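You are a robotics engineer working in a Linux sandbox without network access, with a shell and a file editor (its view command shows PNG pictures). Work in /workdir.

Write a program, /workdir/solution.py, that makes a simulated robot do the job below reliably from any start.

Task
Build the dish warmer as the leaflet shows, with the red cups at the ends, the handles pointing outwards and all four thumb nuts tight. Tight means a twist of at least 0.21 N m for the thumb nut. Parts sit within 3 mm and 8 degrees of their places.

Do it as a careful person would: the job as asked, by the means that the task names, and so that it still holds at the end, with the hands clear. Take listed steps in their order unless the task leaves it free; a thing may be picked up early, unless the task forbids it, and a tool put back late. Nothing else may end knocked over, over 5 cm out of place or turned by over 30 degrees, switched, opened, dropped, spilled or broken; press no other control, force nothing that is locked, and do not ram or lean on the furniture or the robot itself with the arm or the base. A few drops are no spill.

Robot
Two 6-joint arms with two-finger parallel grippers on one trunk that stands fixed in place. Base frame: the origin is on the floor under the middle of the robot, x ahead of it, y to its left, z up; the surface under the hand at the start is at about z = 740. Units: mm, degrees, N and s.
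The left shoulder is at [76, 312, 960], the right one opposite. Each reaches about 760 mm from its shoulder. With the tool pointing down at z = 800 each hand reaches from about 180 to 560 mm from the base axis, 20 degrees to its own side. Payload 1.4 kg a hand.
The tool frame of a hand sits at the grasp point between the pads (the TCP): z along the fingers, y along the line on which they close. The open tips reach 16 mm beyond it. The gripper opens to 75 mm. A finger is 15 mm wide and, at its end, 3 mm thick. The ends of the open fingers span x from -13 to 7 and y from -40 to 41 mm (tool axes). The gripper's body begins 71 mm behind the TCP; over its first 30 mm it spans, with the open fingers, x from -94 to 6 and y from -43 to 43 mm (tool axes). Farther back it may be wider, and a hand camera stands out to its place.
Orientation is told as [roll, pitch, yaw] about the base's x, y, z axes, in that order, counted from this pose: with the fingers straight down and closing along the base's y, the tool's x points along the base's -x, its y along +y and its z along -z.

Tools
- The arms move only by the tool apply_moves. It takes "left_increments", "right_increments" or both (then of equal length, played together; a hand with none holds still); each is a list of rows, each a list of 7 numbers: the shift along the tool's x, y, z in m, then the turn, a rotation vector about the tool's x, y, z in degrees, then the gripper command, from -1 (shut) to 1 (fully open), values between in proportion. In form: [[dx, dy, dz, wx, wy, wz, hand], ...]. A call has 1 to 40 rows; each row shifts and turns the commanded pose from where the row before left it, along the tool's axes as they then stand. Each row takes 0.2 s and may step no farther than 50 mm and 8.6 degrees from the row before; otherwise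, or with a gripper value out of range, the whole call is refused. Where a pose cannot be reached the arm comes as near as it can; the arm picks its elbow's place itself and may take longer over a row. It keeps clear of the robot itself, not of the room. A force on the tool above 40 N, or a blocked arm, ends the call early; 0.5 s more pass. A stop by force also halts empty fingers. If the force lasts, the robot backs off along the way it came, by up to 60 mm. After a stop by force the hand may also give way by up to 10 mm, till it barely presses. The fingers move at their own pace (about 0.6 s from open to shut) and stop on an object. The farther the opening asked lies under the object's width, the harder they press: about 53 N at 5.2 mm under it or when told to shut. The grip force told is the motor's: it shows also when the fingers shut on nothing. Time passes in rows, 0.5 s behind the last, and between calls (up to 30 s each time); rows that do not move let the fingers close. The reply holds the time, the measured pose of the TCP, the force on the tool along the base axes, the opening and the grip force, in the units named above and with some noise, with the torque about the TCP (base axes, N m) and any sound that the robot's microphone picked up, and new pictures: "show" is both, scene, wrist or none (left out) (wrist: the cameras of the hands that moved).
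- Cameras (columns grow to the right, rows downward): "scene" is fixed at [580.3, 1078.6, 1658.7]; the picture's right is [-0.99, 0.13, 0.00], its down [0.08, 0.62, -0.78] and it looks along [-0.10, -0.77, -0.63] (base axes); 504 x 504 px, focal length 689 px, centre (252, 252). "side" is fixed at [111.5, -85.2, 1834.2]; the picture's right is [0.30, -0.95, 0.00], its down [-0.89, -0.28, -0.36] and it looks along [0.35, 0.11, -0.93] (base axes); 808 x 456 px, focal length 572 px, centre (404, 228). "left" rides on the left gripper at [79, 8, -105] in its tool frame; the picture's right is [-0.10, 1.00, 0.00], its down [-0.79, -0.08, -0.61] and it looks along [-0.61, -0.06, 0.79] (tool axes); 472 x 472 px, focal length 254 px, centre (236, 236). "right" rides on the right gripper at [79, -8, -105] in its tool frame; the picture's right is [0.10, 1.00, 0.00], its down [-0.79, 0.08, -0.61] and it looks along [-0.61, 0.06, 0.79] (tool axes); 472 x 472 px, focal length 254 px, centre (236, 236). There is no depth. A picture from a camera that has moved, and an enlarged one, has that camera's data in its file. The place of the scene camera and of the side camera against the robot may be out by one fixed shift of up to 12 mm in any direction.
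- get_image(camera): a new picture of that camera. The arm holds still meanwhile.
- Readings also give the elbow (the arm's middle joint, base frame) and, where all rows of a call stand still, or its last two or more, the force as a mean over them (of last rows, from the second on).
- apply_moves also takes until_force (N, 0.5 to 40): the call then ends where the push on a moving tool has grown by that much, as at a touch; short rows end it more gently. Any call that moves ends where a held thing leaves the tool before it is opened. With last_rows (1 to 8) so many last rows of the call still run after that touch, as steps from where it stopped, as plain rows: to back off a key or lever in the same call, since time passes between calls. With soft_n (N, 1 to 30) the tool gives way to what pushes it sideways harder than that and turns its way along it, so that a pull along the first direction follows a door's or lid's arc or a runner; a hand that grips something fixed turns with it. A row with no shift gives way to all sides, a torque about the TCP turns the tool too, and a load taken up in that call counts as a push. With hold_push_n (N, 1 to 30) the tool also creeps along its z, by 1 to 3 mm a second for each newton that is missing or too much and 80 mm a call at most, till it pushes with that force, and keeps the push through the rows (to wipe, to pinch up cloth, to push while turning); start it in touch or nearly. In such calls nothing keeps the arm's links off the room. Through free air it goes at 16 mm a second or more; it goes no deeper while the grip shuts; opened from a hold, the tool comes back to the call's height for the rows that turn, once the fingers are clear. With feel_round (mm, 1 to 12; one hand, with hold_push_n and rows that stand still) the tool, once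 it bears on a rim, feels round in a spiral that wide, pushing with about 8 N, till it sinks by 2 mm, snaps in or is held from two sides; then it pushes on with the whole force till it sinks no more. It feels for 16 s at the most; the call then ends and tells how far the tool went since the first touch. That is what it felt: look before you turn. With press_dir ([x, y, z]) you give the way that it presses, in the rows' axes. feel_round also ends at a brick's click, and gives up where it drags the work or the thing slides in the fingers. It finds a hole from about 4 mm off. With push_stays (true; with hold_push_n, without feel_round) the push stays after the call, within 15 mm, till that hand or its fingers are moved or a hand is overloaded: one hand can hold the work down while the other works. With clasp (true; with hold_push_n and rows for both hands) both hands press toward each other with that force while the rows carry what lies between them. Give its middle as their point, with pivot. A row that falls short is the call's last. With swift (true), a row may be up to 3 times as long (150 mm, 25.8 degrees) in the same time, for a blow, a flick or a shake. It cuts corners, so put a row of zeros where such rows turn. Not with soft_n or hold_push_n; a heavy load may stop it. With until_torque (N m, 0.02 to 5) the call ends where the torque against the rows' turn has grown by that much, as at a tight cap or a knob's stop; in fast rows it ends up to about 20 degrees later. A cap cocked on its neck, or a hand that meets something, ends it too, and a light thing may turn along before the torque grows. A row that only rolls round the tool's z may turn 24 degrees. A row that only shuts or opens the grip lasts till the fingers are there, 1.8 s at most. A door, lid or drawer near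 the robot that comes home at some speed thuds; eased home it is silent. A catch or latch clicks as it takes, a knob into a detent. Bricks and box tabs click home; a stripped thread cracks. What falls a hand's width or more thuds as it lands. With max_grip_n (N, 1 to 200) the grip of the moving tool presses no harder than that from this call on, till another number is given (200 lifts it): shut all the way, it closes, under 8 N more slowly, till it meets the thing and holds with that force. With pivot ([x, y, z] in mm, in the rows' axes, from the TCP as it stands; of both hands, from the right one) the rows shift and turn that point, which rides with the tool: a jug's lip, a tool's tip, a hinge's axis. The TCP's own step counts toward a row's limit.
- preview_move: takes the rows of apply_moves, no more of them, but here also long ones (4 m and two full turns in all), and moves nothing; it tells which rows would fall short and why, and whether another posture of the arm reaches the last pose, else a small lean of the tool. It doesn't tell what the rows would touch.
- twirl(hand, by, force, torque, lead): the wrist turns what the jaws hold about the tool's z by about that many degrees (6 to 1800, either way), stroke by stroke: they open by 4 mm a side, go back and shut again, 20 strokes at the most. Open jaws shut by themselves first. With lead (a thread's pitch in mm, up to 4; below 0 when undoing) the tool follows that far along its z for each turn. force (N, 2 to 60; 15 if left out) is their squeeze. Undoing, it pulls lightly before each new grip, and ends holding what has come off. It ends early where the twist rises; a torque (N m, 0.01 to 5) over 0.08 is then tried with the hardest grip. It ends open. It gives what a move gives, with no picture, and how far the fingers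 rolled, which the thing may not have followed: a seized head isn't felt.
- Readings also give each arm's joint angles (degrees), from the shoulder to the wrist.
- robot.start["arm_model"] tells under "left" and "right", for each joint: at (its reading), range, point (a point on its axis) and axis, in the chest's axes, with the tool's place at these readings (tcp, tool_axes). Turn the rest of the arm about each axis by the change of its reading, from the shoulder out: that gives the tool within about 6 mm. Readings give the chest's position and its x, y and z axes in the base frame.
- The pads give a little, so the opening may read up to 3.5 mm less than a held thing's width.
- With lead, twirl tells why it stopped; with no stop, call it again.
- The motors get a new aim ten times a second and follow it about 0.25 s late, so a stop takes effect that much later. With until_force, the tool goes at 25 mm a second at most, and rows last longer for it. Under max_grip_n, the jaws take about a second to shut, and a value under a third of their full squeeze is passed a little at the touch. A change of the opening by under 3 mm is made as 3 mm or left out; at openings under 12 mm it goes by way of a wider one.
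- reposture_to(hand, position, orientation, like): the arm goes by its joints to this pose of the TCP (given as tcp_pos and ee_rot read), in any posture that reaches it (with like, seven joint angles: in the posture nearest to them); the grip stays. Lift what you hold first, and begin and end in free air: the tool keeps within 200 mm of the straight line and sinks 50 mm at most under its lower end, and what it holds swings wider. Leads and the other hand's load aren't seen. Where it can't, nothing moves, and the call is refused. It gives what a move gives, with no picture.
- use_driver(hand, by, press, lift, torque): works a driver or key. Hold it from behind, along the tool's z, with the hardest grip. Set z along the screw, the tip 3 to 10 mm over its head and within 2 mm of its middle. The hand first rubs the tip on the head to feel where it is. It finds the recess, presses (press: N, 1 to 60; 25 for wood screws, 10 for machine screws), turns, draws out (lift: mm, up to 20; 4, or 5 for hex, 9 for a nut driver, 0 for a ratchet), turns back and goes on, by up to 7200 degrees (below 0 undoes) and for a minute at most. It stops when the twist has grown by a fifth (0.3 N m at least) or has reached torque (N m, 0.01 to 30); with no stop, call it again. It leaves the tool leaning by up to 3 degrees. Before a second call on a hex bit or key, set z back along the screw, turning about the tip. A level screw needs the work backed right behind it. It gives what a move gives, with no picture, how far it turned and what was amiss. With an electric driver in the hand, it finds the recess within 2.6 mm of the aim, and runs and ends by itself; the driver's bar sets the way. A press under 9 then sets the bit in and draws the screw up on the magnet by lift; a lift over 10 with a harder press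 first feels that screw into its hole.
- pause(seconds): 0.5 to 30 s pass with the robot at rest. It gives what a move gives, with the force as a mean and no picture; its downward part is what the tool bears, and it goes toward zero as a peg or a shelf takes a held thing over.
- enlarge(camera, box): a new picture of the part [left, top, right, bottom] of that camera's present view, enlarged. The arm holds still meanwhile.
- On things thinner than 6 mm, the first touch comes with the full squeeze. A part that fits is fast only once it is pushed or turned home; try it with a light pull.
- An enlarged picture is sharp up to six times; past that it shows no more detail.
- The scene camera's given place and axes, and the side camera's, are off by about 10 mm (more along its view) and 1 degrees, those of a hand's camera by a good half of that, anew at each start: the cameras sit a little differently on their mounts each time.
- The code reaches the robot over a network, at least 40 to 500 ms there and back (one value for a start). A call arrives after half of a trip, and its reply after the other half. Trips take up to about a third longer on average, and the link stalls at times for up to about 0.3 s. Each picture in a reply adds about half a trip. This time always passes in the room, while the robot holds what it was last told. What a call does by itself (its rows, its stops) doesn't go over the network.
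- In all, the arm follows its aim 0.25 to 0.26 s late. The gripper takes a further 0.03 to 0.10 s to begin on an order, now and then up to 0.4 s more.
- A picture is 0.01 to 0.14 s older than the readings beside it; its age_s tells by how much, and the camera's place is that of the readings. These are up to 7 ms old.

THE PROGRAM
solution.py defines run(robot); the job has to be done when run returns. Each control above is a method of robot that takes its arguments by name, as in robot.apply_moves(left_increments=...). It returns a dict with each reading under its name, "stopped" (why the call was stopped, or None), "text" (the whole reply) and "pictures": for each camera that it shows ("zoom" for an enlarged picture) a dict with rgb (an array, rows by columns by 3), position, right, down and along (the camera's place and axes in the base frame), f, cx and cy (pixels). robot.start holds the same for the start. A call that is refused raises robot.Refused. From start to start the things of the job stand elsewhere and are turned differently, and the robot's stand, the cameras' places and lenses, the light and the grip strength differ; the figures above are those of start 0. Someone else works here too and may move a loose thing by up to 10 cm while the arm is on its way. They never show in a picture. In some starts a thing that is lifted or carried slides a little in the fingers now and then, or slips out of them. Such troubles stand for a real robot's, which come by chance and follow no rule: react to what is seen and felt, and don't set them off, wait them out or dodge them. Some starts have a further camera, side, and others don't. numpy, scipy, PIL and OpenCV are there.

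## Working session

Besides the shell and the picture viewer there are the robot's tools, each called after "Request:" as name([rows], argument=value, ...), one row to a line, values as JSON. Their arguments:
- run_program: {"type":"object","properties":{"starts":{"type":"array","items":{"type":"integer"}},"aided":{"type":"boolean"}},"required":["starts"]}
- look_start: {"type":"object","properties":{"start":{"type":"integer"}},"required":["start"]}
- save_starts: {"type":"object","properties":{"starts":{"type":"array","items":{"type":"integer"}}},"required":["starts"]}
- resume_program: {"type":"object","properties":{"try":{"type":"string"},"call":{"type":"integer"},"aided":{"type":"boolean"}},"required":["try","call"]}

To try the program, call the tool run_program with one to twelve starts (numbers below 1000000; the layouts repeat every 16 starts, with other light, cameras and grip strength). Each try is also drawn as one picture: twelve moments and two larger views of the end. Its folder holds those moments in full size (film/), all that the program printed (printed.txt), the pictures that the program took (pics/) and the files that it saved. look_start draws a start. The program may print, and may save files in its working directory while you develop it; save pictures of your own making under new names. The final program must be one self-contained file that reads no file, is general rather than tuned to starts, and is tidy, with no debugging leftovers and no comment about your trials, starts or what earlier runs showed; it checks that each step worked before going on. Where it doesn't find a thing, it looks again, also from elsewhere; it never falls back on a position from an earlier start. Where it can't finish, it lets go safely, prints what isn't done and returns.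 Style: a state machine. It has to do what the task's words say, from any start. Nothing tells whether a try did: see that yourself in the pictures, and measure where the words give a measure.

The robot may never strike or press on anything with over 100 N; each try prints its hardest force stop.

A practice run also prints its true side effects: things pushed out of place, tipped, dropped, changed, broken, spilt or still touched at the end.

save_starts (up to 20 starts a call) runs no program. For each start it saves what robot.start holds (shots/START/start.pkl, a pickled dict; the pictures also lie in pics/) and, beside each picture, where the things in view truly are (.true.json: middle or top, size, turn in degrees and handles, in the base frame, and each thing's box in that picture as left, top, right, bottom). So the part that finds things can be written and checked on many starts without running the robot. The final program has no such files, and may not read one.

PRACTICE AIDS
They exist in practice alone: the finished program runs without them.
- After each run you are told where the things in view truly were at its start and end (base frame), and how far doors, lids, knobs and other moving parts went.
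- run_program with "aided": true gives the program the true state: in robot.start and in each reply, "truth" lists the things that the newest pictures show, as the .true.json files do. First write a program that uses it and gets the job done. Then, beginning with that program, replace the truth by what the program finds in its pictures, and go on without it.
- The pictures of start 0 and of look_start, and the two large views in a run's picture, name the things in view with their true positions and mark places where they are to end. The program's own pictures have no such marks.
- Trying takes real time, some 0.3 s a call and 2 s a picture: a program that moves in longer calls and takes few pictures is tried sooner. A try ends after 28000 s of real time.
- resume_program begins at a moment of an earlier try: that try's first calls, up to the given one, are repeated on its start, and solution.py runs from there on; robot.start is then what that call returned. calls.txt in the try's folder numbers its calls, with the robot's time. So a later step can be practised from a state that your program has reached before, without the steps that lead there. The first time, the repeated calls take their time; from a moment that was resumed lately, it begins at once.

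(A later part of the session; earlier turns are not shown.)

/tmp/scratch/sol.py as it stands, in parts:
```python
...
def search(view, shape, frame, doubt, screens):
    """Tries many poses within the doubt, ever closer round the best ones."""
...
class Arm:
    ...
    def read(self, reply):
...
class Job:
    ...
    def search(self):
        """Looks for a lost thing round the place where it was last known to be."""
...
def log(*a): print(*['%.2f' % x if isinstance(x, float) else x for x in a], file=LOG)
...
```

```bash
cd /workdir; cat > /tmp/t.py <<'E'
exec(open('/workdir/dev/st.py').read())
import re,collections
C=collections.Counter()
for d in sorted(glob.glob('/workdir/runs/0[34]*')):
    run=os.path.basename(d)
    if run[:3]<'038': continue
    try: L=open(d+'/log.txt').read()
    except: continue
    for m in re.finditer(r'  plan (\w+ cup) (\w+) \S+ \w+ (\[.*?\]) lean (\d+)/(\d+).*\n== PICK call (\d+).*\n((?:.*\n)*?)==',L):
        b=m.group(7); h=re.search(r'in hand \[(.*?)\] \[(.*?)\]',b); g=re.search(r'gripped \[(.*?)\]',b)
        if h:
            p=np.array(h.group(1).split(),float); z=np.array(h.group(2).split(),float)
            C[(int(round(np.degrees(np.arctan2(z[0],-z[2]))/7.5))*7.5,int(round(p[2]/2))*2)]+=1
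        elif g: print(run,m.group(1),m.group(3),m.group(4),m.group(5),g.group(1),m.group(6))
print(sorted(C.items()))
E
python3 /tmp/t.py; grep -n -B8 "have missed the blue" runs/041_start133/log.txt | cut -c1-170; ls runs/043_start155/film | head -20; grep -n "^16[0-9] " runs/043_start155/text.txt | cut -c1-300
```

```text
038_start87 blue cup [447. 340. 755.] 6 7 45.7 133
041_start133 blue cup [527. 226. 758.] 0 0 0.0 129
041_start139 red cup [371. 309. 754.] 14 22 18.5 145
043_start155 red cup [373. 309. 754.] 14 23 18.4 159
[((-75.0, 10), 2), ((-22.5, 12), 1), ((-22.5, 14), 16), ((-22.5, 16), 9), ((-22.5, 18), 1), ((-15.0, 14), 4), ((-15.0, 16), 1), ((-7.5, 14), 7), ((-7.5, 16), 3), ((0.0, 8), 1), ((0.0, 12), 8), ((0.0, 14), 65), ((0.0, 16), 42), ((0.0, 18), 3), ((0.0, 20), 1), ((0.0, 22), 1), ((7.5, 12), 2), ((7.5, 14), 13), ((7.5, 16), 12), ((7.5, 18), 2), ((15.0, 16), 1)]
151-  plan blue cup left 0.02 direct [527. 226. 758.] lean 0/0 put [339. -32. 778.]
152-== PICK call 129 t 222.40 cpu 33.79
153-    left 22 free miss [-0.96 -0.46 -0.26  0.09  0.29  0.27] lead [-0.33  1.03 -0.81  0.31  0.85  1.16] F [-10.3, 2.7, -0.5] w 61.20
154-    track blue cup sup 0.77 seen 1.00 ev 134 [-7.48  7.47 -1.02 -0.16  0.02 -0.02] #43
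155-    left 5 free miss [ 1.47 -0.92  0.64 -0.05  0.04 -0.13] lead [-0.29  0.93  1.46 -1.24  0.06  0.71] F [1.8, -1.0, 3.0] w 61.20
156-    left 2 touch miss [ 1.1  -0.89  2.02 -0.21 -0.43 -0.23] lead [-0.04  1.66  0.43 -0.44  0.1  -0.99] F [0.3, -0.8, 2.1] w 61.20
157-    left 1 touch miss [ 0.63 -1.15  2.58 -0.03 -0.18 -0.03] lead [-0.12  1.5  -0.04  0.48  0.86 -0.7 ] F [-4.0, 0.3, 2.1] w 61.20
158-    gripped [0.0] 47
159:SETBACK the fingers have missed the blue cup
00_0s.png
01_51s.png
02_108s.png
03_187s.png
04_301s.png
05_477s.png
06_756s.png
07_989s.png
08_1225s.png
09_1435s.png
10_1771s.png
11_2164s.png
100:160 reposture_to []
101:161 apply_moves ["left joints allow a turn about the tool's z of: [50.0, -190.0]"]
102:163 apply_moves ["left joints allow a turn about the tool's z of: [50.0, -190.0]"]
103:164 apply_moves ["left joints allow a turn about the tool's z of: [50.0, -200.0]"]
104:165 apply_moves ["left joints allow a turn about the tool's z of: [50.0, -200.0]"]
105:166 apply_moves ["left joints allow a turn about the tool's z of: [50.0, -200.0]"]
106:167 apply_moves ["left joints allow a turn about the tool's z of: [50.0, -200.0]"]
107:168 apply_moves ["left joints allow a turn about the tool's z of: [50.0, -200.0]"]
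108:169 apply_moves ["left joints allow a turn about the tool's z of: [40.0, -200.0]"]
```

```bash
cd /workdir; ls; ls dev dev/src; cat dev/build.sh; wc -l dev/src/*; diff -rq dev/src /tmp/src_043
```

```text
__pycache__
dev
pics
runs
shots
solution.py
start0
dev:
audit.py
build.sh
data.py
devlog.py
dims.py
dry.py
ed.py
exp_head.py
fing.py
fing2.py
fits.py
geo.py
kin0.py
kinds.py
l.sh
lib0.py
load.py
moves.py
p.sh
resume.txt
show.py
src
st.py
stat.py
t_board.py
t_body.py
t_body2.py
t_body3.py
t_body4.py
t_find.py
t_nut.py
t_plan.py
t_sv.py
t_wheel.py
util.py
x1.py
x2.py
x3.py
x4.py
x5.py
x6.py
x7.py
zoom.py

dev/src:
10_math.py
20_shape.py
25_parts.py
27_hand.py
30_view.py
33_kinds.py
35_find.py
40_arm.py
45_calib.py
50_move.py
60_plan.py
70_job.py
#!/bin/bash
# build.sh [stop] : dev build (with logging); build.sh final : the tidy program
cd /workdir
if [ "$1" = final ]; then cat dev/src/*.py | grep -v '#dev$' | sed 's/  #final$//' > solution.py
else (cat dev/src/*.py | grep -v '#final$'; cat dev/devlog.py; echo "DEV['stop'] = ${1:-99}"; [ -n "$2" ] && cat $2) > solution.py; fi
python3 -m py_compile solution.py && wc -l solution.py
   104 dev/src/10_math.py
   177 dev/src/20_shape.py
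   123 dev/src/25_parts.py
    37 dev/src/27_hand.py
   215 dev/src/30_view.py
   126 dev/src/33_kinds.py
   185 dev/src/35_find.py
   291 dev/src/40_arm.py
    56 dev/src/45_calib.py
    56 dev/src/50_move.py
   303 dev/src/60_plan.py
   778 dev/src/70_job.py
  2451 total
```

```bash
cd /workdir; cat dev/src/70_job*
```

```text
# ---------------------------------------------------------------- the job

class State(Enum):
    CALIBRATE = auto()    # learn the errors of the arms and their cameras, and find the base
    SURVEY = auto()       # look over the whole table for the parts
    SEARCH = auto()       # look for a thing that is not where it was
    CHOOSE = auto()       # decide on the next step
    SHIFT = auto()        # bring the base to where both hands can work on it
    PICK = auto()         # take a part with one hand
    LIFT_GRID = auto()    # take the grid with both hands
    SET_DOWN = auto()     # put a part aside, or where it is better to take
    FIT = auto()          # put the held part into its seat
    CHECK = auto()        # see whether it sits there
    TIGHTEN = auto()      # screw a nut down till it is tight
    RECOVER = auto()      # get the hands free after a setback
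    GIVE_UP = auto()      # let go of everything after too many setbacks
    DONE = auto()


# Poses of the left hand as x, y, height, yaw and forward tilt; the right hand mirrors them.
PARK = (260, 430, 250, 10, 0)
LOOKOUTS = [(340, 170, 290, -40, 12), (300, 120, 280, -75, 0), (380, 280, 280, 0, 15)]
SURVEYS = [(400, 240, 270, 8, 24), (390, 440, 250, -12, 16), (300, 330, 270, 0, -3),
           (440, 150, 230, 35, 20), (440, 500, 220, -40, 20), (290, 130, 260, -25, 0),
           (270, 450, 250, 15, -10), (480, 330, 200, 0, 20)]
TILES = ((0, 0, 256, 256), (216, 0, 472, 256))

LEVELS = (0.0, PLATE, 35.0, 80.0)    # heights at which a thing may have come to rest
PATIENCE = 8                         # setbacks that are borne for one part
ELBOW_ROOM = 20.0                    # what the base wants round it where it is worked on
SURE = 0.63                          # the merit from which a find is believed

PECKS = [(9, 0), (12, 2.5), (14, 3), (16, 3.5), (12, 4.5), (18, 3), (20, 4), (14, 5), (20, 4)]

DROOP = shifted(spin(8.5, Y), 1.6 * Z)    # how a handle hangs on its rods till a nut presses it down

STROKES = 24     # more than a nut needs
TIGHT = 0.48     # N m as the wrist reads it, with its own friction

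ROUGH = spread(5, 3, 3, 3)         # between what was seen from afar and what is seen close by
MOVED = spread(25, 5, 8, 25)
NUDGED = spread(3, 0.5, 0.2, 1.5)
PUSHED = spread(14, 1, 0.3, 5)
CREEP = spread(0.4, 0.4, 0.15, 0.15)
SLIP = spread(0.15, 0.15, 0.5, 0.5)
SLID = spread(4, 4, 8, 8)


def over(arm, x, y, height, yaw, tilt):
    return pose([x, y * arm.side, TABLE + height], rot(yaw * arm.side * Z) @ rot(-tilt * Y) @ DOWN)


def levelled(thing):
    """The pose of a thing with a slight lean, which only the errors of sight give it, taken out."""
    axis = thing.frame[:3, 2]
    for wanted in (Z, -Z, unit(axis * [1, 1, 0])):
        if angle(axis, wanted) < (6 if thing.kind.round else 2.5):
            return pose(thing.frame[:3, 3], rot(swing(axis, wanted)) @ thing.frame[:3, :3])
    return thing.frame


def base_fits(view, guesses):
    """Fits of the base from rough guesses and from the first of them end for end, the best first."""
    turned = [guess @ pose(middle) @ spin(180) for guess in guesses[:2] for middle in (ORIGIN, 24 * Y)]
    fits = [best_fit(view, BASE.shape, guess, spread(10, 12, 3, 3)) for guess in guesses + turned]
    return sorted(fits, key=lambda fitted: -fitted.merit)


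class Job:
    """What is known about the things, and a method for each state that gives the next state."""

    def __init__(self, robot):
        self.rig = Rig(robot)
        self.arms = list(self.rig.arms.values())
        self.base, self.loose = None, []
        self.todo, self.filled = seats(), []
        self.plan = None
        self.bases = {}                    # the base as each hand's camera sees it from where it is
        self.fitter = None                 # the arm that has let go of the last part
        self.lost = None                   # a thing to look for, where it was last known to be
        self.origin = None                 # where the thing in both hands was taken from
        self.setbacks = self.relays = 0    # how often the next part has failed, and been set down
        self.onward = State.CALIBRATE      # where to go on after a setback
        self.troubles = Setback, robot.Refused, ArithmeticError, ValueError, cv2.error

    # ---- what stands where

    def seated(self, base=None):
        return [Thing(seat.kind, (base or self.base).frame @ seat.frame) for seat in self.filled]

    def dressed(self):
        """The base and the parts that sit snugly on it, as one kind of thing."""
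        riders, nuts = [], [seat.frame[0, 3] for seat in self.filled if seat.kind is NUT]
        for seat in self.filled:
            droops = seat.kind is HANDLE and not any(x * seat.frame[0, 3] > 0 for x in nuts)
            if seat.kind is not LIGHT:
                riders.append(Thing(seat.kind, seat.frame @ DROOP if droops else seat.frame))
        return replace(BASE, shape=BASE.shape.carrying(riders))

    def solids(self, without=None):
        things = [thing for thing in [self.base, *self.loose] if thing and thing is not without]
        riders = self.seated() if without is not self.base else []
        return np.concatenate([solids_of(things + riders), WALLS])

    def screens(self, without=None):
        return solids_of(thing for thing in [self.base, *self.seated(), *self.loose]
                         if thing is not without and thing.kind not in BOARDS)

    def over_base(self, thing, margin=15):
        return (abs(place(inv(self.base.frame), thing.frame[:3, 3])[:2]) - (165, 65) < margin).all()

    def settle(self, thing):
        """Sets a thing that was seen a little over or under its support down on it."""
        thing.frame = levelled(thing)
        boards = solids_of(other for other in self.loose if other.kind in BOARDS and other is not thing)
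        flat = min(angle(thing.frame[:3, 2], Z) % 90, -angle(thing.frame[:3, 2], Z) % 90) < 0.1
        middle = np.r_[thing.skin.mean(0)[:2], TABLE + 4][None]
        floor = TABLE + (8 if flat and clearance(middle, 0, boards, 1, -np.inf)[0] < 0 else 0)
        height = thing.skin[:, 2].min() - floor
        if -12 < height < 5:
            thing.frame = shifted(thing.frame, -height * Z)

    # ---- going places

    def go(self, arm, joints):
        self.rig.follow({arm: free_path(arm, joints, self.solids())})

    def park(self, arm):
        joints = arm.joints_for(over(arm, *PARK))
        if abs(joints - arm.joints).max() > 8:
            self.go(arm, joints)

    def travel(self, arm, tool):
        for other in self.arms:
            if other is not arm:
                self.park(other)
        self.go(arm, arm.joints_for(tool))

    # ---- calibration

    def calibrate(self):
        """Lets each hand's camera see its own fingers, and the base from many sides."""
        calibration = Calibration(self.arms)
        for arm in self.arms:
            self.rig.anchor(arm)
            self.go(arm, arm.joints_for(over(arm, *PARK)))
            for opening in (49, 30):
                self.rig.jaws({arm: opening})
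                view = self.rig.look(arm, box=(116, 170, 356, 410))
                view.camera, view.screens = arm.given_mount, NOTHING
                fitted = best_fit(view, finger_outline(arm.opening), pose(), spread(7, 7, 0.6, 0.6),
                                  searches=4)
                log('fingers', fitted.support, fitted.frame[:3, 3])  #dev
                if fitted.support > 0.6:
                    calibration.add_fingers(arm, fitted)
            arm.jaws = 0
        calibration.solve()
        for arm in self.arms[::-1 if self.setbacks % 2 else 1]:
            self.find_base(arm, calibration)
            postures = viewpoints(arm, self.base.frame[:3, 3], (260, 400), (45, 85), 170)
            for joints in varied(postures, 7, [arm.joints]):
                self.go(arm, joints)
                self.sight_base(arm, self.rig.look(arm, self.base.skin, 10), calibration)
            if len(calibration.sightings[arm]) < 5:
                raise Setback("the base could not be made out")
        log('base', self.base.frame[:3, 3], heading(self.base.frame), 'rms', float(np.sqrt(np.mean(calibration.residuals(np.concatenate([arm.errors for arm in self.arms] + calibration.places)) ** 2))), *[arm.errors for arm in self.arms])  #dev
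        self.onward = State.SURVEY
        return State.SURVEY

    def find_base(self, arm, calibration):
        """Looks for the base from one place after another, and makes sure in an enlarged picture."""
        spot = self.base.frame[:3, 3] if self.base else np.array([450, 0, TABLE])
        postures = varied(viewpoints(arm, spot, (330, 450), (45, 85), 220), 3, [arm.joints])
        for tool in [over(arm, *lookout) for lookout in LOOKOUTS] + [arm.tool_at(p) for p in postures]:
            self.travel(arm, tool)
            view = self.rig.look(arm)
            fits = base_fits(view, scan(view, BASE)[:4])
            log('find base', [(round(float(f.support), 2), round(float(f.seen), 2)) for f in fits], fits and shot(view, BASE, fits[0].frame))  #dev
            if not fits or fits[0].support < 0.42:
                continue
            view = self.rig.look(arm, place(fits[0].frame, BASE.shape.skin), 10)
            fitted = base_fits(view, [fitted.frame for fitted in fits[:3]])[0]
            log('  enlarged', fitted.support, fitted.seen, shot(view, BASE, fitted.frame))  #dev
            if fitted.support > 0.62 and fitted.seen > 0.5:
                if not calibration.places:
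                    calibration.add_place(fitted.frame)
                calibration.add_sighting(arm, view, fitted)
                self.base = Thing(BASE, calibration.solve(), SLACK)
                return
        raise Setback("the base was not found")

    def sight_base(self, arm, view, calibration):
        for size in (1, 2, 3):
            doubt = about(view.eye, self.base.frame, spread(5, 5, 1.2, 1.2) * size ** 2)
            fitted = best_fit(view, BASE.shape, self.base.frame, doubt, searches=3)
            log('  sight', size, 'sup %.2f seen %.2f' % (fitted.support, fitted.seen), gap(self.base.frame, fitted.frame))  #dev
            if fitted.support > 0.62:
                calibration.add_sighting(arm, view, fitted)
                self.base.frame = calibration.solve()
                return

    # ---- finding the parts

    def missing(self, kind):
        """How many things of a kind are neither seated nor surely known to lie somewhere."""
        return kind.count - sum(seat.kind is kind for seat in self.filled) - sum(
            thing.kind is kind and thing.merit > SURE for thing in self.loose)

    def survey(self):
        """Looks at the table from ever more places till all the parts are found."""
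        views = []
        for round_, lookouts in enumerate((SURVEYS[:3], SURVEYS[3:6], SURVEYS[6:])):
            for arm in self.arms[::1 if round_ % 2 else -1]:
                arm.jaws = 0
                for lookout in lookouts:
                    self.travel(arm, over(arm, *lookout))
                    views += [self.rig.look(arm, box=box) for box in TILES]
                    shot(views[-2], tag='survey'); shot(views[-1], tag='survey')  #dev
            kinds = [kind for kind in PARTS + BOARDS if self.missing(kind)]
            self.loose = [thing for thing in self.loose if thing.kind not in kinds or thing.merit > SURE]
            self.loose += identify(views, kinds, [self.base, *self.seated(), *self.loose])
            log('  round', [kind.name for kind in PARTS + BOARDS if self.missing(kind)])  #dev
            if not any(self.missing(kind) for kind in PARTS):
                break
        for thing in sorted(self.loose, key=lambda thing: thing.kind not in BOARDS):
            self.settle(thing)
            log('  found', thing.kind.name, thing.merit, thing.frame[:3, 3].round(), 'tilt %.0f head %.0f' % (angle(thing.frame[:3, 2], Z), heading(thing.frame)))  #dev
        self.onward = State.CHOOSE
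        return State.CHOOSE

    def search(self):
        """Looks for a lost thing round the place where it was last known to be."""
        lost = self.lost
        self.lose(lost)
        self.lost = None
        if lost is self.base:
            riders = [thing for thing in self.loose if self.over_base(thing, 0)]
            found = self.look_for(replace(lost, kind=self.dressed()), LEVELS[:1],
                                  [thing for thing in self.loose if thing not in riders])
            if found:
                self.base = replace(found, kind=BASE)
                for thing in riders:
                    thing.move(found.frame @ inv(lost.frame))
        else:
            found = self.look_for(lost, LEVELS if self.over_base(lost, 100) else LEVELS[:1],
                                  [self.base, *self.seated(), *self.loose])
            self.loose += [found] if found else []
        return State.CHOOSE if found else State.SURVEY

    def look_for(self, lost, levels, known):
        """The lost thing as up to four views from different sides show it, or None."""
        spot, size, views = np.r_[lost.frame[:2, 3], TABLE + 15], np.ptp(lost.kind.shape.skin) / 2, []
        arm = self.arms[0 if spot[1] > 0 else 1]
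        arm.jaws = 0
        postures = viewpoints(arm, spot, (240 + size / 2, 400), (42, 85), 150)
        for joints in varied(postures, 4, [arm.joints]):
            self.travel(arm, arm.tool_at(joints))
            views.append(self.rig.look(arm, spot[None], 120 + size))
            shot(views[-1], tag='search')  #dev
            found = self.likely(views, lost, known) or identify(views, [lost.kind], known, levels)
            log('  searched', lost.kind.name, [(round(t.merit, 2), t.frame[:3, 3].round(), round(angle(t.frame[:3, 2], Z))) for t in found])  #dev
            if (found and len(views) >= (4 if found[0].toppled else 2)
                    and found[0].merit > SURE - 0.03 * (len(views) - 2)):
                self.settle(found[0])
                return found[0]
        return None

    def likely(self, views, lost, known):
        """The lost thing, as a list of one, if the views show it where it was or over the next seat."""
        seat, guesses = self.todo[0], [Thing(lost.kind, lost.frame, ROUGH)]
        if lost.kind is seat.kind:
            frames = shifted(self.base.frame @ seat.frame, np.outer([seat.thread, *seat.ledges], Z))
            guesses += [Thing(seat.kind, frame, spread(2, 4, 3, 1)) for frame in frames]
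        for guess in guesses:
            guess.weigh(views, solids_of(thing for thing in known if thing.kind not in BOARDS))
        log('  likely', [(round(t.merit, 2), t.frame[:3, 3].round()) for t in guesses])  #dev
        twins = [thing for thing in known if thing.kind is lost.kind]
        return compatible([guess for guess in guesses if guess.merit > SURE
                           and not any(guess.overlaps(twin) for twin in twins)], known)[:1]

    # ---- what to do next

    def choose(self):
< truncated lines 286-485 >
...  route[1:, 2, 3] = np.minimum(route[0, 2, 3] + 45 * np.arange(1, 6), hover[2, 3])
        risk, grasps = plan_hold(self.arms, grid, np.concatenate([route, goal[None]]), self.solids(grid))
        log('  grid risk', risk)  #dev
        if risk > TOO_RISKY + 0.2 * (1 + self.relays):
            return self.haul(grid, [
                (shifted(spin(90), [x, y, TABLE + 6]), abs(x - 520) / 400 + abs(y) / 300)
                for x in range(470, 581, 10) for y in range(-200, 201, 10)])
        self.take(grid, {arm: grid.frame @ grasp for arm, grasp in grasps.items()}, GRID.sites[0].width)
        motions = route @ inv(grid.frame)
        self.rig.glide({arm: motions @ arm.tool for arm in self.arms}, 20, free=False)
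        return State.FIT

    # ---- fitting a part into its seat

    def see_base(self, arm, view, drift=CREEP):
        base = self.bases[arm]
        others = [thing for thing in self.seated(base) if thing.kind is LIGHT]
        others += [thing for thing in [*self.loose, arm.load] if thing and thing.kind not in BOARDS]
        if not (base.track(view, solids_of(others), drift, NUDGED, least=0.52)
                or base.track(self.rig.look(arm), solids_of(others), drift, PUSHED)):
            self.lost = self.base
            raise Setback("the base is not where it was")

    def aim(self, arm, spot=ORIGIN):
        """The tool's pose that holds the part this far from its seat, in the base's axes."""
        seat = self.todo[0]
        goal = self.bases[arm].frame @ shifted(seat.frame, spot)
        return seat.kind.nearest(goal, arm.load.frame) @ inv(arm.load.frame) @ arm.tool

    def offset(self, arm):
        """From its seat to the underside of the part where the hand holds it, in the base's axes."""
        middle = arm.tool if arm.load.kind is GRID else arm.load.frame
        point = np.r_[middle[:2, 3], arm.load.skin[:, 2].min()]
        return (point - place(self.aim(arm) @ inv(arm.tool), point)) @ self.bases[arm].frame[:3, :3]

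    def lowest(self, arm):
        """How close over its seat the hand can take the part without touching anything itself."""
        base, heights = self.bases[arm], np.arange(self.todo[0].entry + 4, -1, -1)
        room = hand_clearance(shifted(self.aim(arm), np.outer(heights, Z)), arm.opening,
                              solids_of([base] + self.seated(base)), 1)
        return heights[np.minimum.accumulate(room) > -0.5].min(initial=heights[0] + 1)

    def measure(self, arm, margin=None):
        """Finds both the held part and the base in one picture."""
        spots = np.array([arm.tool[:3, 3], np.r_[arm.tool[:2, 3], TABLE]])
        view = self.rig.look(arm, spots, margin or (38 if arm.load.kind.round else 75))
        self.see_load(arm, view)
        self.see_base(arm, view)
        log('    offset', self.offset(arm), 'tilt', float(angle(arm.load.frame[:3, 2], self.bases[arm].frame[:3, 2])))  #dev

    def lower(self, spots, trims, pace, free=False):
        """Takes the part through these places, which are given from its seat."""
        self.rig.glide({arm: [self.aim(arm, spot + trim) for spot in spots]
                        for arm, trim in trims.items()}, pace, free)

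    def peck(self, trims, ledge, depth, stir):
        """Sets the part onto a ledge, presses on, and stirs it round and across by so many mm."""
        stirs = place(spin(np.r_[every(45), every(160, 1440)]), (stir, 0, ledge - depth)) if stir else []
        pressed = (ledge - depth) * Z
        self.lower([(ledge + 4) * Z, (ledge + 1) * Z, pressed, *stirs, pressed], trims, 3)
        for arm in trims:
            self.measure(arm)

    def trim(self, arm, trim, ledge):
        """A better trim for a part that is stuck: the touch tells its true height, and so its distance."""
        offset = self.offset(arm)
        sight = unit(arm.tool[:3, :3] @ (12 * Z - arm.mount[:3, 3])) @ self.bases[arm].frame[:3, :3]
        error = np.clip(offset[2], ledge - 2, ledge) - offset[2]
        if np.linalg.norm(offset[:2]) < 8:
            offset += 0.7 * sight * np.clip(error / min(sight[2], -0.4), -6, 6)
        log('    stuck', ledge, offset, 'trim', trim)  #dev
        return np.clip(trim - 0.7 * offset * [1, 1, 0], -5, 5)

    def get_past(self, ledge, past, pecks, trims):
        """Pecks at a ledge again and again, ever more firmly; says if the part has got down past it."""
        for depth, stir in pecks:
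            self.peck(trims, ledge, depth, stir)
            offsets = {arm: self.offset(arm) for arm in trims}
            stuck = [arm for arm, (x, y, z) in offsets.items() if z > past or np.hypot(x, y) > 5]
            if not stuck:
                return True
            beside = [arm for arm in stuck if offsets[arm][2] < ledge - 4]
            if beside:    # the part has slid down outside what it is to go onto
                raised = {arm: [shifted(arm.tool, (ledge + 10 - z) * Z)] for arm, (_, _, z) in offsets.items()}
                self.rig.glide(raised, free=False)
            for arm in stuck:
                trims[arm] = trims[arm] / 2 if arm in beside else self.trim(arm, trims[arm], ledge)
        return False

    def fit_part(self):
        """Lines the part up over its seat by sight, gets it past the ledges and lets it go."""
        seat, arms = self.todo[0], self.holders()
        if len(arms) == 1:
            self.travel(arms[0], shifted(self.plan.put, (seat.entry - seat.drop + 25) * Z))
        for arm in arms:
            self.bases[arm] = Thing(self.dressed(), self.base.frame, spread(3, 2, 0.6, 0.8))
            self.measure(arm, 200)
        lowest = max(seat.drop, *(self.lowest(arm) for arm in arms))
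        log('    lowest', lowest)  #dev
        if lowest > max(seat.entry / 2, min(seat.entry + 2, 10), seat.drop):
            raise Setback(f"the {seat.kind.name} lies badly in the hand")
        trims = dict.fromkeys(arms, ORIGIN)
        for height in (7, 5, 5):
            self.lower([(seat.entry + height) * Z], trims, 8, free=True)
            for arm in arms:
                self.measure(arm)
            if max(np.linalg.norm(self.offset(arm)[:2]) for arm in arms) < 2.5:
                break
        if not self.get_past(seat.entry, max(seat.entry - 4, (seat.entry + lowest) / 2), PECKS, trims):
            raise Setback(f"the {seat.kind.name} does not go into its seat")
        past = all(self.get_past(ledge, max(ledge - 7, lowest + 2), PECKS[1:], trims)
                   for ledge in seat.ledges[1:] if ledge > lowest + 4)
        if past and min(self.offset(arm)[2] for arm in arms) > lowest + 2:
            self.lower([lowest * Z], trims, 9)
            log('    down', *[self.offset(arm) for arm in arms])  #dev
        self.fitter = arms[0]
        self.let_go(max(seat.entry, 20) + 20)
        return State.CHECK

    def check(self):
        """Looks whether the part that was let go sits in its seat."""
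        seat, arm = self.todo[0], self.fitter
        base = self.bases[arm]
        part = Thing(seat.kind, shifted(base.frame @ seat.frame, seat.thread * Z), spread(2, 3, 4, 1))
        view = self.rig.look(arm, part.skin, 35)
        self.loose.append(part)
        self.see_base(arm, view, CREEP * 4)
        self.base.frame = levelled(base)
        self.settle(self.base)
        part.frame = shifted(base.frame @ seat.frame, seat.thread * Z)
        found = part.track(view, solids_of([base] + self.seated(base)), CREEP, SLID)
        part.move(self.base.frame @ inv(base.frame))
        log('  checked', seat.kind.name, found, gap(seat.kind.nearest(self.base.frame @ seat.frame, part.frame), part.frame))  #dev
        if not (found and seat.holds(part, self.base)):
            self.lose(part)
            raise Setback(f"the {seat.kind.name} does not sit right")
        return State.CHOOSE

    # ---- tightening a nut

    def stroke(self, arm, nut, most, pace, **options):
        """Turns the hand on about a nut, pressing lightly."""
        arc = arc_over(arm, nut, press=3)
        arc = arc[arc[:, 5] > arm.joints[5] + 1][:most]
        if len(arc):
            self.rig.follow({arm: arc[::-pace][::-1]}, free=False, swift=pace > 7, **options)

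    def wind_back(self, arm, nut):
        """Brings the open fingers round the nut, with the wrist wound back."""
        arc = arc_over(arm, nut.frame[:3, 3])
        self.rig.jaws({arm: 46}, relax=True)
        self.rig.follow({arm: arc[:np.searchsorted(arc[:, 5], arm.joints[5]) + 1:20][::-1]}, swift=True)
        self.see_nut(arm, nut)
        tool = arm.tool_at(arc_over(arm, nut.frame[:3, 3])[0])
        if not (close(arm.tool, tool, 3, 5) or self.rig.home_in({arm: tool})):
            raise Setback("the fingers do not get round the thumb nut")

    def see_nut(self, arm, nut):
        view = self.rig.look(arm, nut.skin, 25)
        if not nut.track(view, NOTHING, spread(0.7, 1.5, 0.5, 0.1), spread(4, 3, 2, 0.1)):
            self.lose(nut)
            raise Setback("the thumb nut is not on its rod")

    def grip_nut(self, arm, squeeze):
        self.rig.jaws({arm: 0}, squeeze=squeeze)
        if abs(arm.opening - NUT.sites[0].width) > 3.5:
            raise Setback("the fingers have missed the thumb nut")

    def spin_on(self, arm, nut):
        """One quick stroke, with a grip that slips before it strains anything; says if the nut resists."""
        self.grip_nut(arm, 40)
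        try:
            self.stroke(arm, nut.frame[:3, 3], 360, 12, until_torque=0.32)
        except Stopped:
            self.rig.jaws({arm: 46}, relax=True)
            self.rig.anchor(arm)
            return True
        return arm.twist > TIGHT / 2

    def wrench(self, arm, nut):
        """Twists a nut by steps too short to overstrain it; says whether it has got tight."""
        self.grip_nut(arm, 200)
        for step in [3] * 5 + [4] * 6:
            before = arm.joints[5]  #dev
            self.stroke(arm, nut.frame[:3, 3], step, step)
            log('    wrench moved %.1f' % (arm.joints[5] - before), 'twist', arm.twist, 'w', arm.opening, self.rig.last[arm.hand + '_grip_force'])  #dev
            if arm.twist > TIGHT:
                return True
        return False

    def tighten(self):
        """Spins a nut on stroke by stroke till it is seen to be down, then twists it tight."""
        seat = self.todo[0]
        nut = next(thing for thing in self.loose if thing.kind is NUT and seat.holds(thing, self.base))
        arm, level = self.arms[0 if nut.frame[1, 3] > 0 else 1], place(self.base.frame, seat.frame[:3, 3])[2]
        arm.jaws = 46
        self.travel(arm, shifted(arm.tool_at(arc_over(arm, nut.frame[:3, 3])[0]), 30 * Z))
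        nut.doubt = ROUGH
        self.see_nut(arm, nut)
        self.rig.glide({arm: [arm.tool_at(arc_over(arm, nut.frame[:3, 3])[0])]}, 8)
        resists, heights = False, [np.inf] * 2
        for _ in range(STROKES):
            self.wind_back(arm, nut)
            heights.append(nut.frame[2, 3] - level)
            log('    nut height', heights[-1], 'in tool', place(inv(arm.tool), nut.frame[:3, 3]))  #dev
            down = heights[-1] < 2.5 and (resists or heights[-3] - heights[-1] < 0.5)
            if down and self.wrench(arm, nut):
                self.rig.jaws({arm: 46}, relax=True)
                self.rig.glide({arm: [shifted(arm.tool, 40 * Z)]})
                return self.next_seat(nut)
            resists = self.spin_on(arm, nut)
            log('    stroked', arm.joints[5], arm.twist, arm.opening, resists)  #dev
        raise Setback("the thumb nut does not get tight")

    # ---- when something goes wrong

    def put_back(self):
        """Puts the grid down where it came from, or the base where it is."""
        thing = self.holders()[0].load
        goal = self.origin
        if thing.kind is BASE:
            goal = shifted(spin(heading(thing.frame)), np.r_[thing.frame[:2, 3], TABLE])
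        route = between(thing.frame, goal, 6)
        route[:, 2, 3] = TABLE + ROD_TOP + 25 if self.over_base(thing) else thing.frame[2, 3]
        route[-1, 2, 3] = min(route[-1, 2, 3], TABLE + 60)
        self.carry(np.concatenate([route if thing.kind is GRID else route[:0], shifted(goal[None], -3 * Z)]))
        self.let_go(60)
        self.lost = self.base if thing.kind is BASE else Thing(GRID, goal)

    def free(self, arm):
        """Takes a hand up and away from whatever it touches."""
        if arm.load:
            self.lift(arm, free=False)
        elif arm.tool[2, 3] < TABLE + 150:
            self.rig.jaws({arm: max(arm.jaws, min(arm.opening + LOOSE, 75))}, relax=True)
            way = [shifted(arm.tool, 25 * Z), shifted(backed_off(arm.tool), 15 * Z)]
            self.rig.glide({arm: way}, free=False)
        self.rig.anchor(arm)

    def recover(self):
        """Notes what has failed or been lost, and takes the hands clear."""
        for arm in self.arms:
            if self.plan and self.plan.arm is arm:
                arm.mishaps += [self.plan.pick, self.plan.put]
            if arm.load and arm.opening < 4:
                self.lost = self.base if arm.load.kind is BASE else arm.load
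                arm.load, arm.burden = None, 0.0
        self.plan = None
        if any(arm.load.kind.weight for arm in self.holders()):
            self.put_back()
        for arm in self.arms:
            self.free(arm)
        return self.onward

    def give_up(self):
        """Sets down what the hands hold and takes them out of the way, as far as that works."""
        with suppress(*self.troubles):
            self.recover()
        for arm in self.arms:
            with suppress(*self.troubles):
                if arm.load:
                    self.plan = plan_down(arm, self.solids())
                    self.set_down()
            with suppress(*self.troubles):
                if arm.load:
                    self.let_go(45)
                self.park(arm)
        return State.DONE


def run(robot):
    job, state = Job(robot), State.CALIBRATE  #final
    job, state = resumed(robot)  #dev
    steps = {
        State.CALIBRATE: job.calibrate, State.SURVEY: job.survey, State.SEARCH: job.search,
        State.CHOOSE: job.choose, State.SHIFT: job.shift, State.PICK: job.pick,
        State.LIFT_GRID: job.lift_grid, State.SET_DOWN: job.set_down, State.FIT: job.fit_part,
        State.CHECK: job.check, State.TIGHTEN: job.tighten, State.RECOVER: job.recover,
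        State.GIVE_UP: job.give_up,
    }
    while state is not State.DONE:
        checkpoint(job, state)  #dev
        try:
            state = steps[state]()
        except job.troubles as setback:
            log('SETBACK', setback)  #dev
            job.setbacks += 1
            state = State.RECOVER if job.setbacks <= PATIENCE else State.GIVE_UP
        except Exception:  #dev
            import traceback; log('CRASH', traceback.format_exc()); return  #dev
    if job.todo:
        print("Not done:", ", ".join(seat.kind.name for seat in job.todo))
    else:
        print("The dish warmer is built, and its four nuts are tight.")
```

```bash
cd /workdir; sed -n 284,490p dev/src/70_job.py
```

```text
    def choose(self):
        """Sees first to what is lost or still held, then to the base, then to the next seat."""
        if not self.todo:
            for arm in self.arms:
                self.park(arm)
            return State.DONE
        if len(self.filled) >= DEV.get('stop', 99): return State.DONE  #dev
        if self.lost:
            return State.SEARCH
        for arm in self.holders():
            self.plan = plan_down(arm, self.solids())
            return State.SET_DOWN
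        x, y = self.base.frame[:2, 3]
        if not (310 < x < 390 and abs(y) < 60 and abs(abs(heading(self.base.frame)) - 90) < 15):
            return State.SHIFT
        seat = self.todo[0]
        things = [thing for thing in self.loose if thing.kind is seat.kind]
        if not things:
            self.lost = Thing(seat.kind, self.base.frame @ seat.frame)
            raise Setback(f"no {seat.kind.name} is in sight")
        for thing in things:
            if seat.holds(thing, self.base):
                return State.TIGHTEN if seat.thread else self.next_seat(thing)
        if seat.kind is GRID:
            return State.LIFT_GRID
        things = [thing for thing in things if self.over_base(thing)] or things
        base, detour = replace(self.base, kind=self.dressed()), 0.15 * (1 + self.relays)
        return self.start(plan_part(self.arms, things, seat, base, self.solids, detour))

    def start(self, plan):
        log('  plan', plan.thing.kind.name, plan.arm.hand, plan.risk, 'direct' if plan.rest is None else 'relay', plan.thing.frame[:3, 3].round(), 'lean %.0f/%.0f' % (angle(plan.pick[:3, 2], -Z), angle(plan.put[:3, 2], -Z)), 'put', plan.put[:3, 3].round())  #dev
        if not np.isfinite(plan.risk):
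            self.lose(plan.thing)
            raise Setback(f"the {plan.thing.kind.name} cannot be reached")
        self.plan = plan
        return State.PICK

    def next_seat(self, part):
        self.loose.remove(part)
        self.filled.append(self.todo.pop(0))
        self.setbacks = self.relays = 0
        for arm in self.arms:
            arm.mishaps = []
        return State.CHOOSE

    def lose(self, thing):
        self.lost = thing
        if thing in self.loose:
            self.loose.remove(thing)

    # ---- taking things

    def inspect(self, arm, thing, tool):
        """The thing as the hand's camera sees it, from where it waits to go down to the tool pose."""
        seen = replace(thing, doubt=ROUGH * (0.3 if thing.kind.weight else 1))
        view = self.rig.look(arm, thing.skin if thing.kind.round else tool[None, :3, 3],
                             30 if thing.kind.round else 130)
        found = seen.track(view, self.screens(thing), CREEP, MOVED, least=0.6)
        seen.frame = levelled(seen)
        if not (found and close(tool, seen.frame @ inv(thing.frame) @ tool, 14, 12)):
            self.lose(thing)
            raise Setback(f"the {thing.kind.name} is not where it was")
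        return seen

    def take(self, thing, tools, width):
        """Brings the open hands down round a thing and shuts them on it."""
        grasps = {arm: inv(thing.frame) @ tool for arm, tool in tools.items()}
        for second, (arm, tool) in enumerate(tools.items()):
            self.rig.anchor(arm)
            arm.jaws = min(width + SPARE, 75)
            if second:
                self.go(arm, arm.joints_for(backed_off(tool)))
            else:
                self.travel(arm, backed_off(tool))
        seen = {arm: self.inspect(arm, thing, tool) for arm, tool in tools.items()}
        tools = {arm: seen[arm].frame @ grasps[arm] for arm in tools}
        self.rig.glide({arm: shifted(tool, np.outer([22, 10], Z)) for arm, tool in tools.items()})
        self.lost = thing
        if not self.rig.home_in(tools):
            raise Setback(f"the fingers do not get down round the {thing.kind.name}")
        self.rig.jaws(dict.fromkeys(tools, 0))
        log('    gripped', [arm.opening for arm in tools], width)  #dev
        if any(not -5 < arm.opening - width < 3 for arm in tools):
            raise Setback(f"the fingers have missed the {thing.kind.name}")
        for arm in tools:
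            arm.load = replace(seen[arm], doubt=spread(2, 1.5, *[3 if len(tools) == 1 else 1] * 2))
            arm.burden = thing.kind.weight / len(tools)
        self.lost, self.origin = None, thing.frame
        if thing in self.loose:
            self.loose.remove(thing)

    def holders(self):
        return [arm for arm in self.arms if arm.load]

    def carry(self, route, pace=14.0, free=False):
        """Takes the held thing through these poses."""
        self.rig.glide({arm: route @ inv(arm.load.frame) @ arm.tool for arm in self.holders()}, pace, free)

    def let_go(self, rise):
        """Opens the hands that hold something and takes them up and away."""
        arms = self.holders()
        for arm in arms:
            arm.load, arm.burden = None, 0.0
        self.rig.jaws({arm: min(arm.opening + LOOSE + 2, 75) for arm in arms}, relax=True)
        self.rig.glide({arm: [shifted(arm.tool, 10 * Z), shifted(arm.tool, rise * Z)] for arm in arms})

    def lift(self, arm, free=True):
        """Draws what the hand holds straight up, off any peg or rod that it may be on."""
        rise = 22.0
        rods = place(self.base.frame, RODS + np.clip(arm.load.frame[2, 3] - TABLE, 0, ROD_TOP) * Z)
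        if clearance(rods, 0, arm.load.solids, 1, -np.inf).min() < 0:
            rise = max(rise, TABLE + ROD_TOP + 10 - arm.load.skin[:, 2].min())
        way = [shifted(arm.tool, rise * Z), shifted(backed_off(arm.tool), (rise - 22) * Z)]
        self.rig.glide({arm: way}, free=free)

    def see_load(self, arm, view=None):
        view = view or self.rig.look(arm, arm.load.skin, 12)
        if not arm.load.track(view, self.screens(), SLIP, SLID):
            raise Setback(f"the {arm.load.kind.name} cannot be made out in the hand")
        log('    in hand', *(lambda g: (g[:3, 3], g[:3, 2]))(inv(arm.tool) @ arm.load.frame))  #dev

    def pick(self):
        plan = self.plan
        self.take(plan.thing, {plan.arm: plan.pick}, plan.width)
        self.lift(plan.arm)
        self.see_load(plan.arm)
        return State.FIT if plan.rest is None else State.SET_DOWN

    def set_down(self):
        arm, thing = self.plan.arm, self.plan.arm.load
        self.travel(arm, shifted(self.plan.put, 25 * Z))
        seen = thing.track(self.rig.look(arm, thing.skin, 15), self.screens(), SLIP, SLID)
        self.carry(shifted(thing.kind.nearest(self.plan.rest, thing.frame), np.outer([8, -3], Z)), 5)
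        self.let_go(45)
        thing.frame = thing.kind.righted(thing.frame)
        self.settle(thing)
        self.loose.append(thing)
        if not seen:
            self.lose(thing)
        return self.relayed(thing)

    def relayed(self, thing):
        self.relays += 1
        if self.relays > PATIENCE:
            raise Setback(f"the {thing.kind.name} gets no nearer to its place")
        return State.CHOOSE

    # ---- moving the base and the grid with both hands

    def haul(self, thing, goals):
        """Moves the base or the grid towards the best of the goals, and looks where it has got to."""
        plans = [plan_shift(self.arms, thing, goals, self.solids(thing))]
        if thing.kind is GRID and plans[0][0] > TOO_RISKY:
            plans += [plan_shift([arm], thing, goals, self.solids(thing)) for arm in self.arms]
        risk, grasps, route = min(plans, key=lambda plan: plan[0] + TOO_RISKY * (plan is not plans[0]))
        if not np.isfinite(risk):
            self.lose(thing)
            raise Setback(f"the {thing.kind.name} cannot be moved")
        log('  haul', thing.kind.name, len(grasps), risk, route[-1][:3, 3], heading(route[-1]), 'height', route[0][2, 3] - thing.frame[2, 3])  #dev
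        if DEV.get('dry'): thing.frame = route[-1]; return self.relayed(thing)  #dev
        tools = {arm: thing.frame @ grasp for arm, grasp in grasps.items()}
        self.take(thing, tools, thing.kind.sites[0].width)
        motions = route @ inv(thing.frame)
        starts = {arm: arm.tool for arm in grasps}
        for part in (motions[:1], motions[:1], motions[1:-1], shifted(motions[-1:], -3 * Z)):
            self.rig.glide({arm: part @ start for arm, start in starts.items()}, 8, free=False)
        thing.frame = route[-1]
        if thing is not self.base:
            self.loose.append(thing)
        self.let_go(60)
        for arm in grasps:
            self.rig.anchor(arm)
        seen = replace(thing, doubt=ROUGH)
        if seen.track(self.rig.look(next(iter(grasps))), self.screens(thing), CREEP, MOVED, least=0.65):
            thing.frame = seen.frame
            self.settle(thing)
        else:
            self.lose(thing)
        return self.relayed(thing)

    def shift(self):
        """Brings the base to where both hands can work on it, once that place is clear."""
        goals = [(shifted(spin(turn), [x, y, TABLE]), abs(x - 350) / 400 + abs(y) / 300)
                 for turn in (-90, 90) for x in range(330, 371, 10) for y in range(-40, 41, 10)]
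        parts = [thing for thing in self.loose if thing.kind in PARTS and not thing.kind.weight]
        rooms = np.array([[clearance(part.skin, 0, BASE.shape.solids_at(frame), 30, -np.inf).min()
                           for part in parts] for frame, _ in goals])
        best = (np.maximum(ELBOW_ROOM - rooms, 0).sum(1) / 20 + [cost for _, cost in goals]).argmin()
        if rooms[best].min(initial=np.inf) < ELBOW_ROOM - 5:
            part = parts[rooms[best].argmin()]
            taken = hull(corners((260, -210, TABLE), (430, 210, TABLE + PLATE)))
            return self.start(plan_aside(self.arms, part, self.solids(part), taken[None]))
        return self.haul(self.base, goals)

    def lift_grid(self):
        """Carries the grid over the rods, or first draws it nearer if it is hard to reach."""
        seat, grid = self.todo[0], next(thing for thing in self.loose if thing.kind is GRID)
        goal = GRID.nearest(self.base.frame @ seat.frame, grid.frame)
        hover = shifted(goal, (seat.entry + 25) * Z)
        route = between(shifted(grid.frame, 30 * Z), hover, 6)
        route[1:, 2, 3] = np.minimum(route[0, 2, 3] + 45 * np.arange(1, 6), hover[2, 3])
        risk, grasps = plan_hold(self.arms, grid, np.concatenate([route, goal[None]]), self.solids(grid))
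        log('  grid risk', risk)  #dev
        if risk > TOO_RISKY + 0.2 * (1 + self.relays):
            return self.haul(grid, [
                (shifted(spin(90), [x, y, TABLE + 6]), abs(x - 520) / 400 + abs(y) / 300)
```

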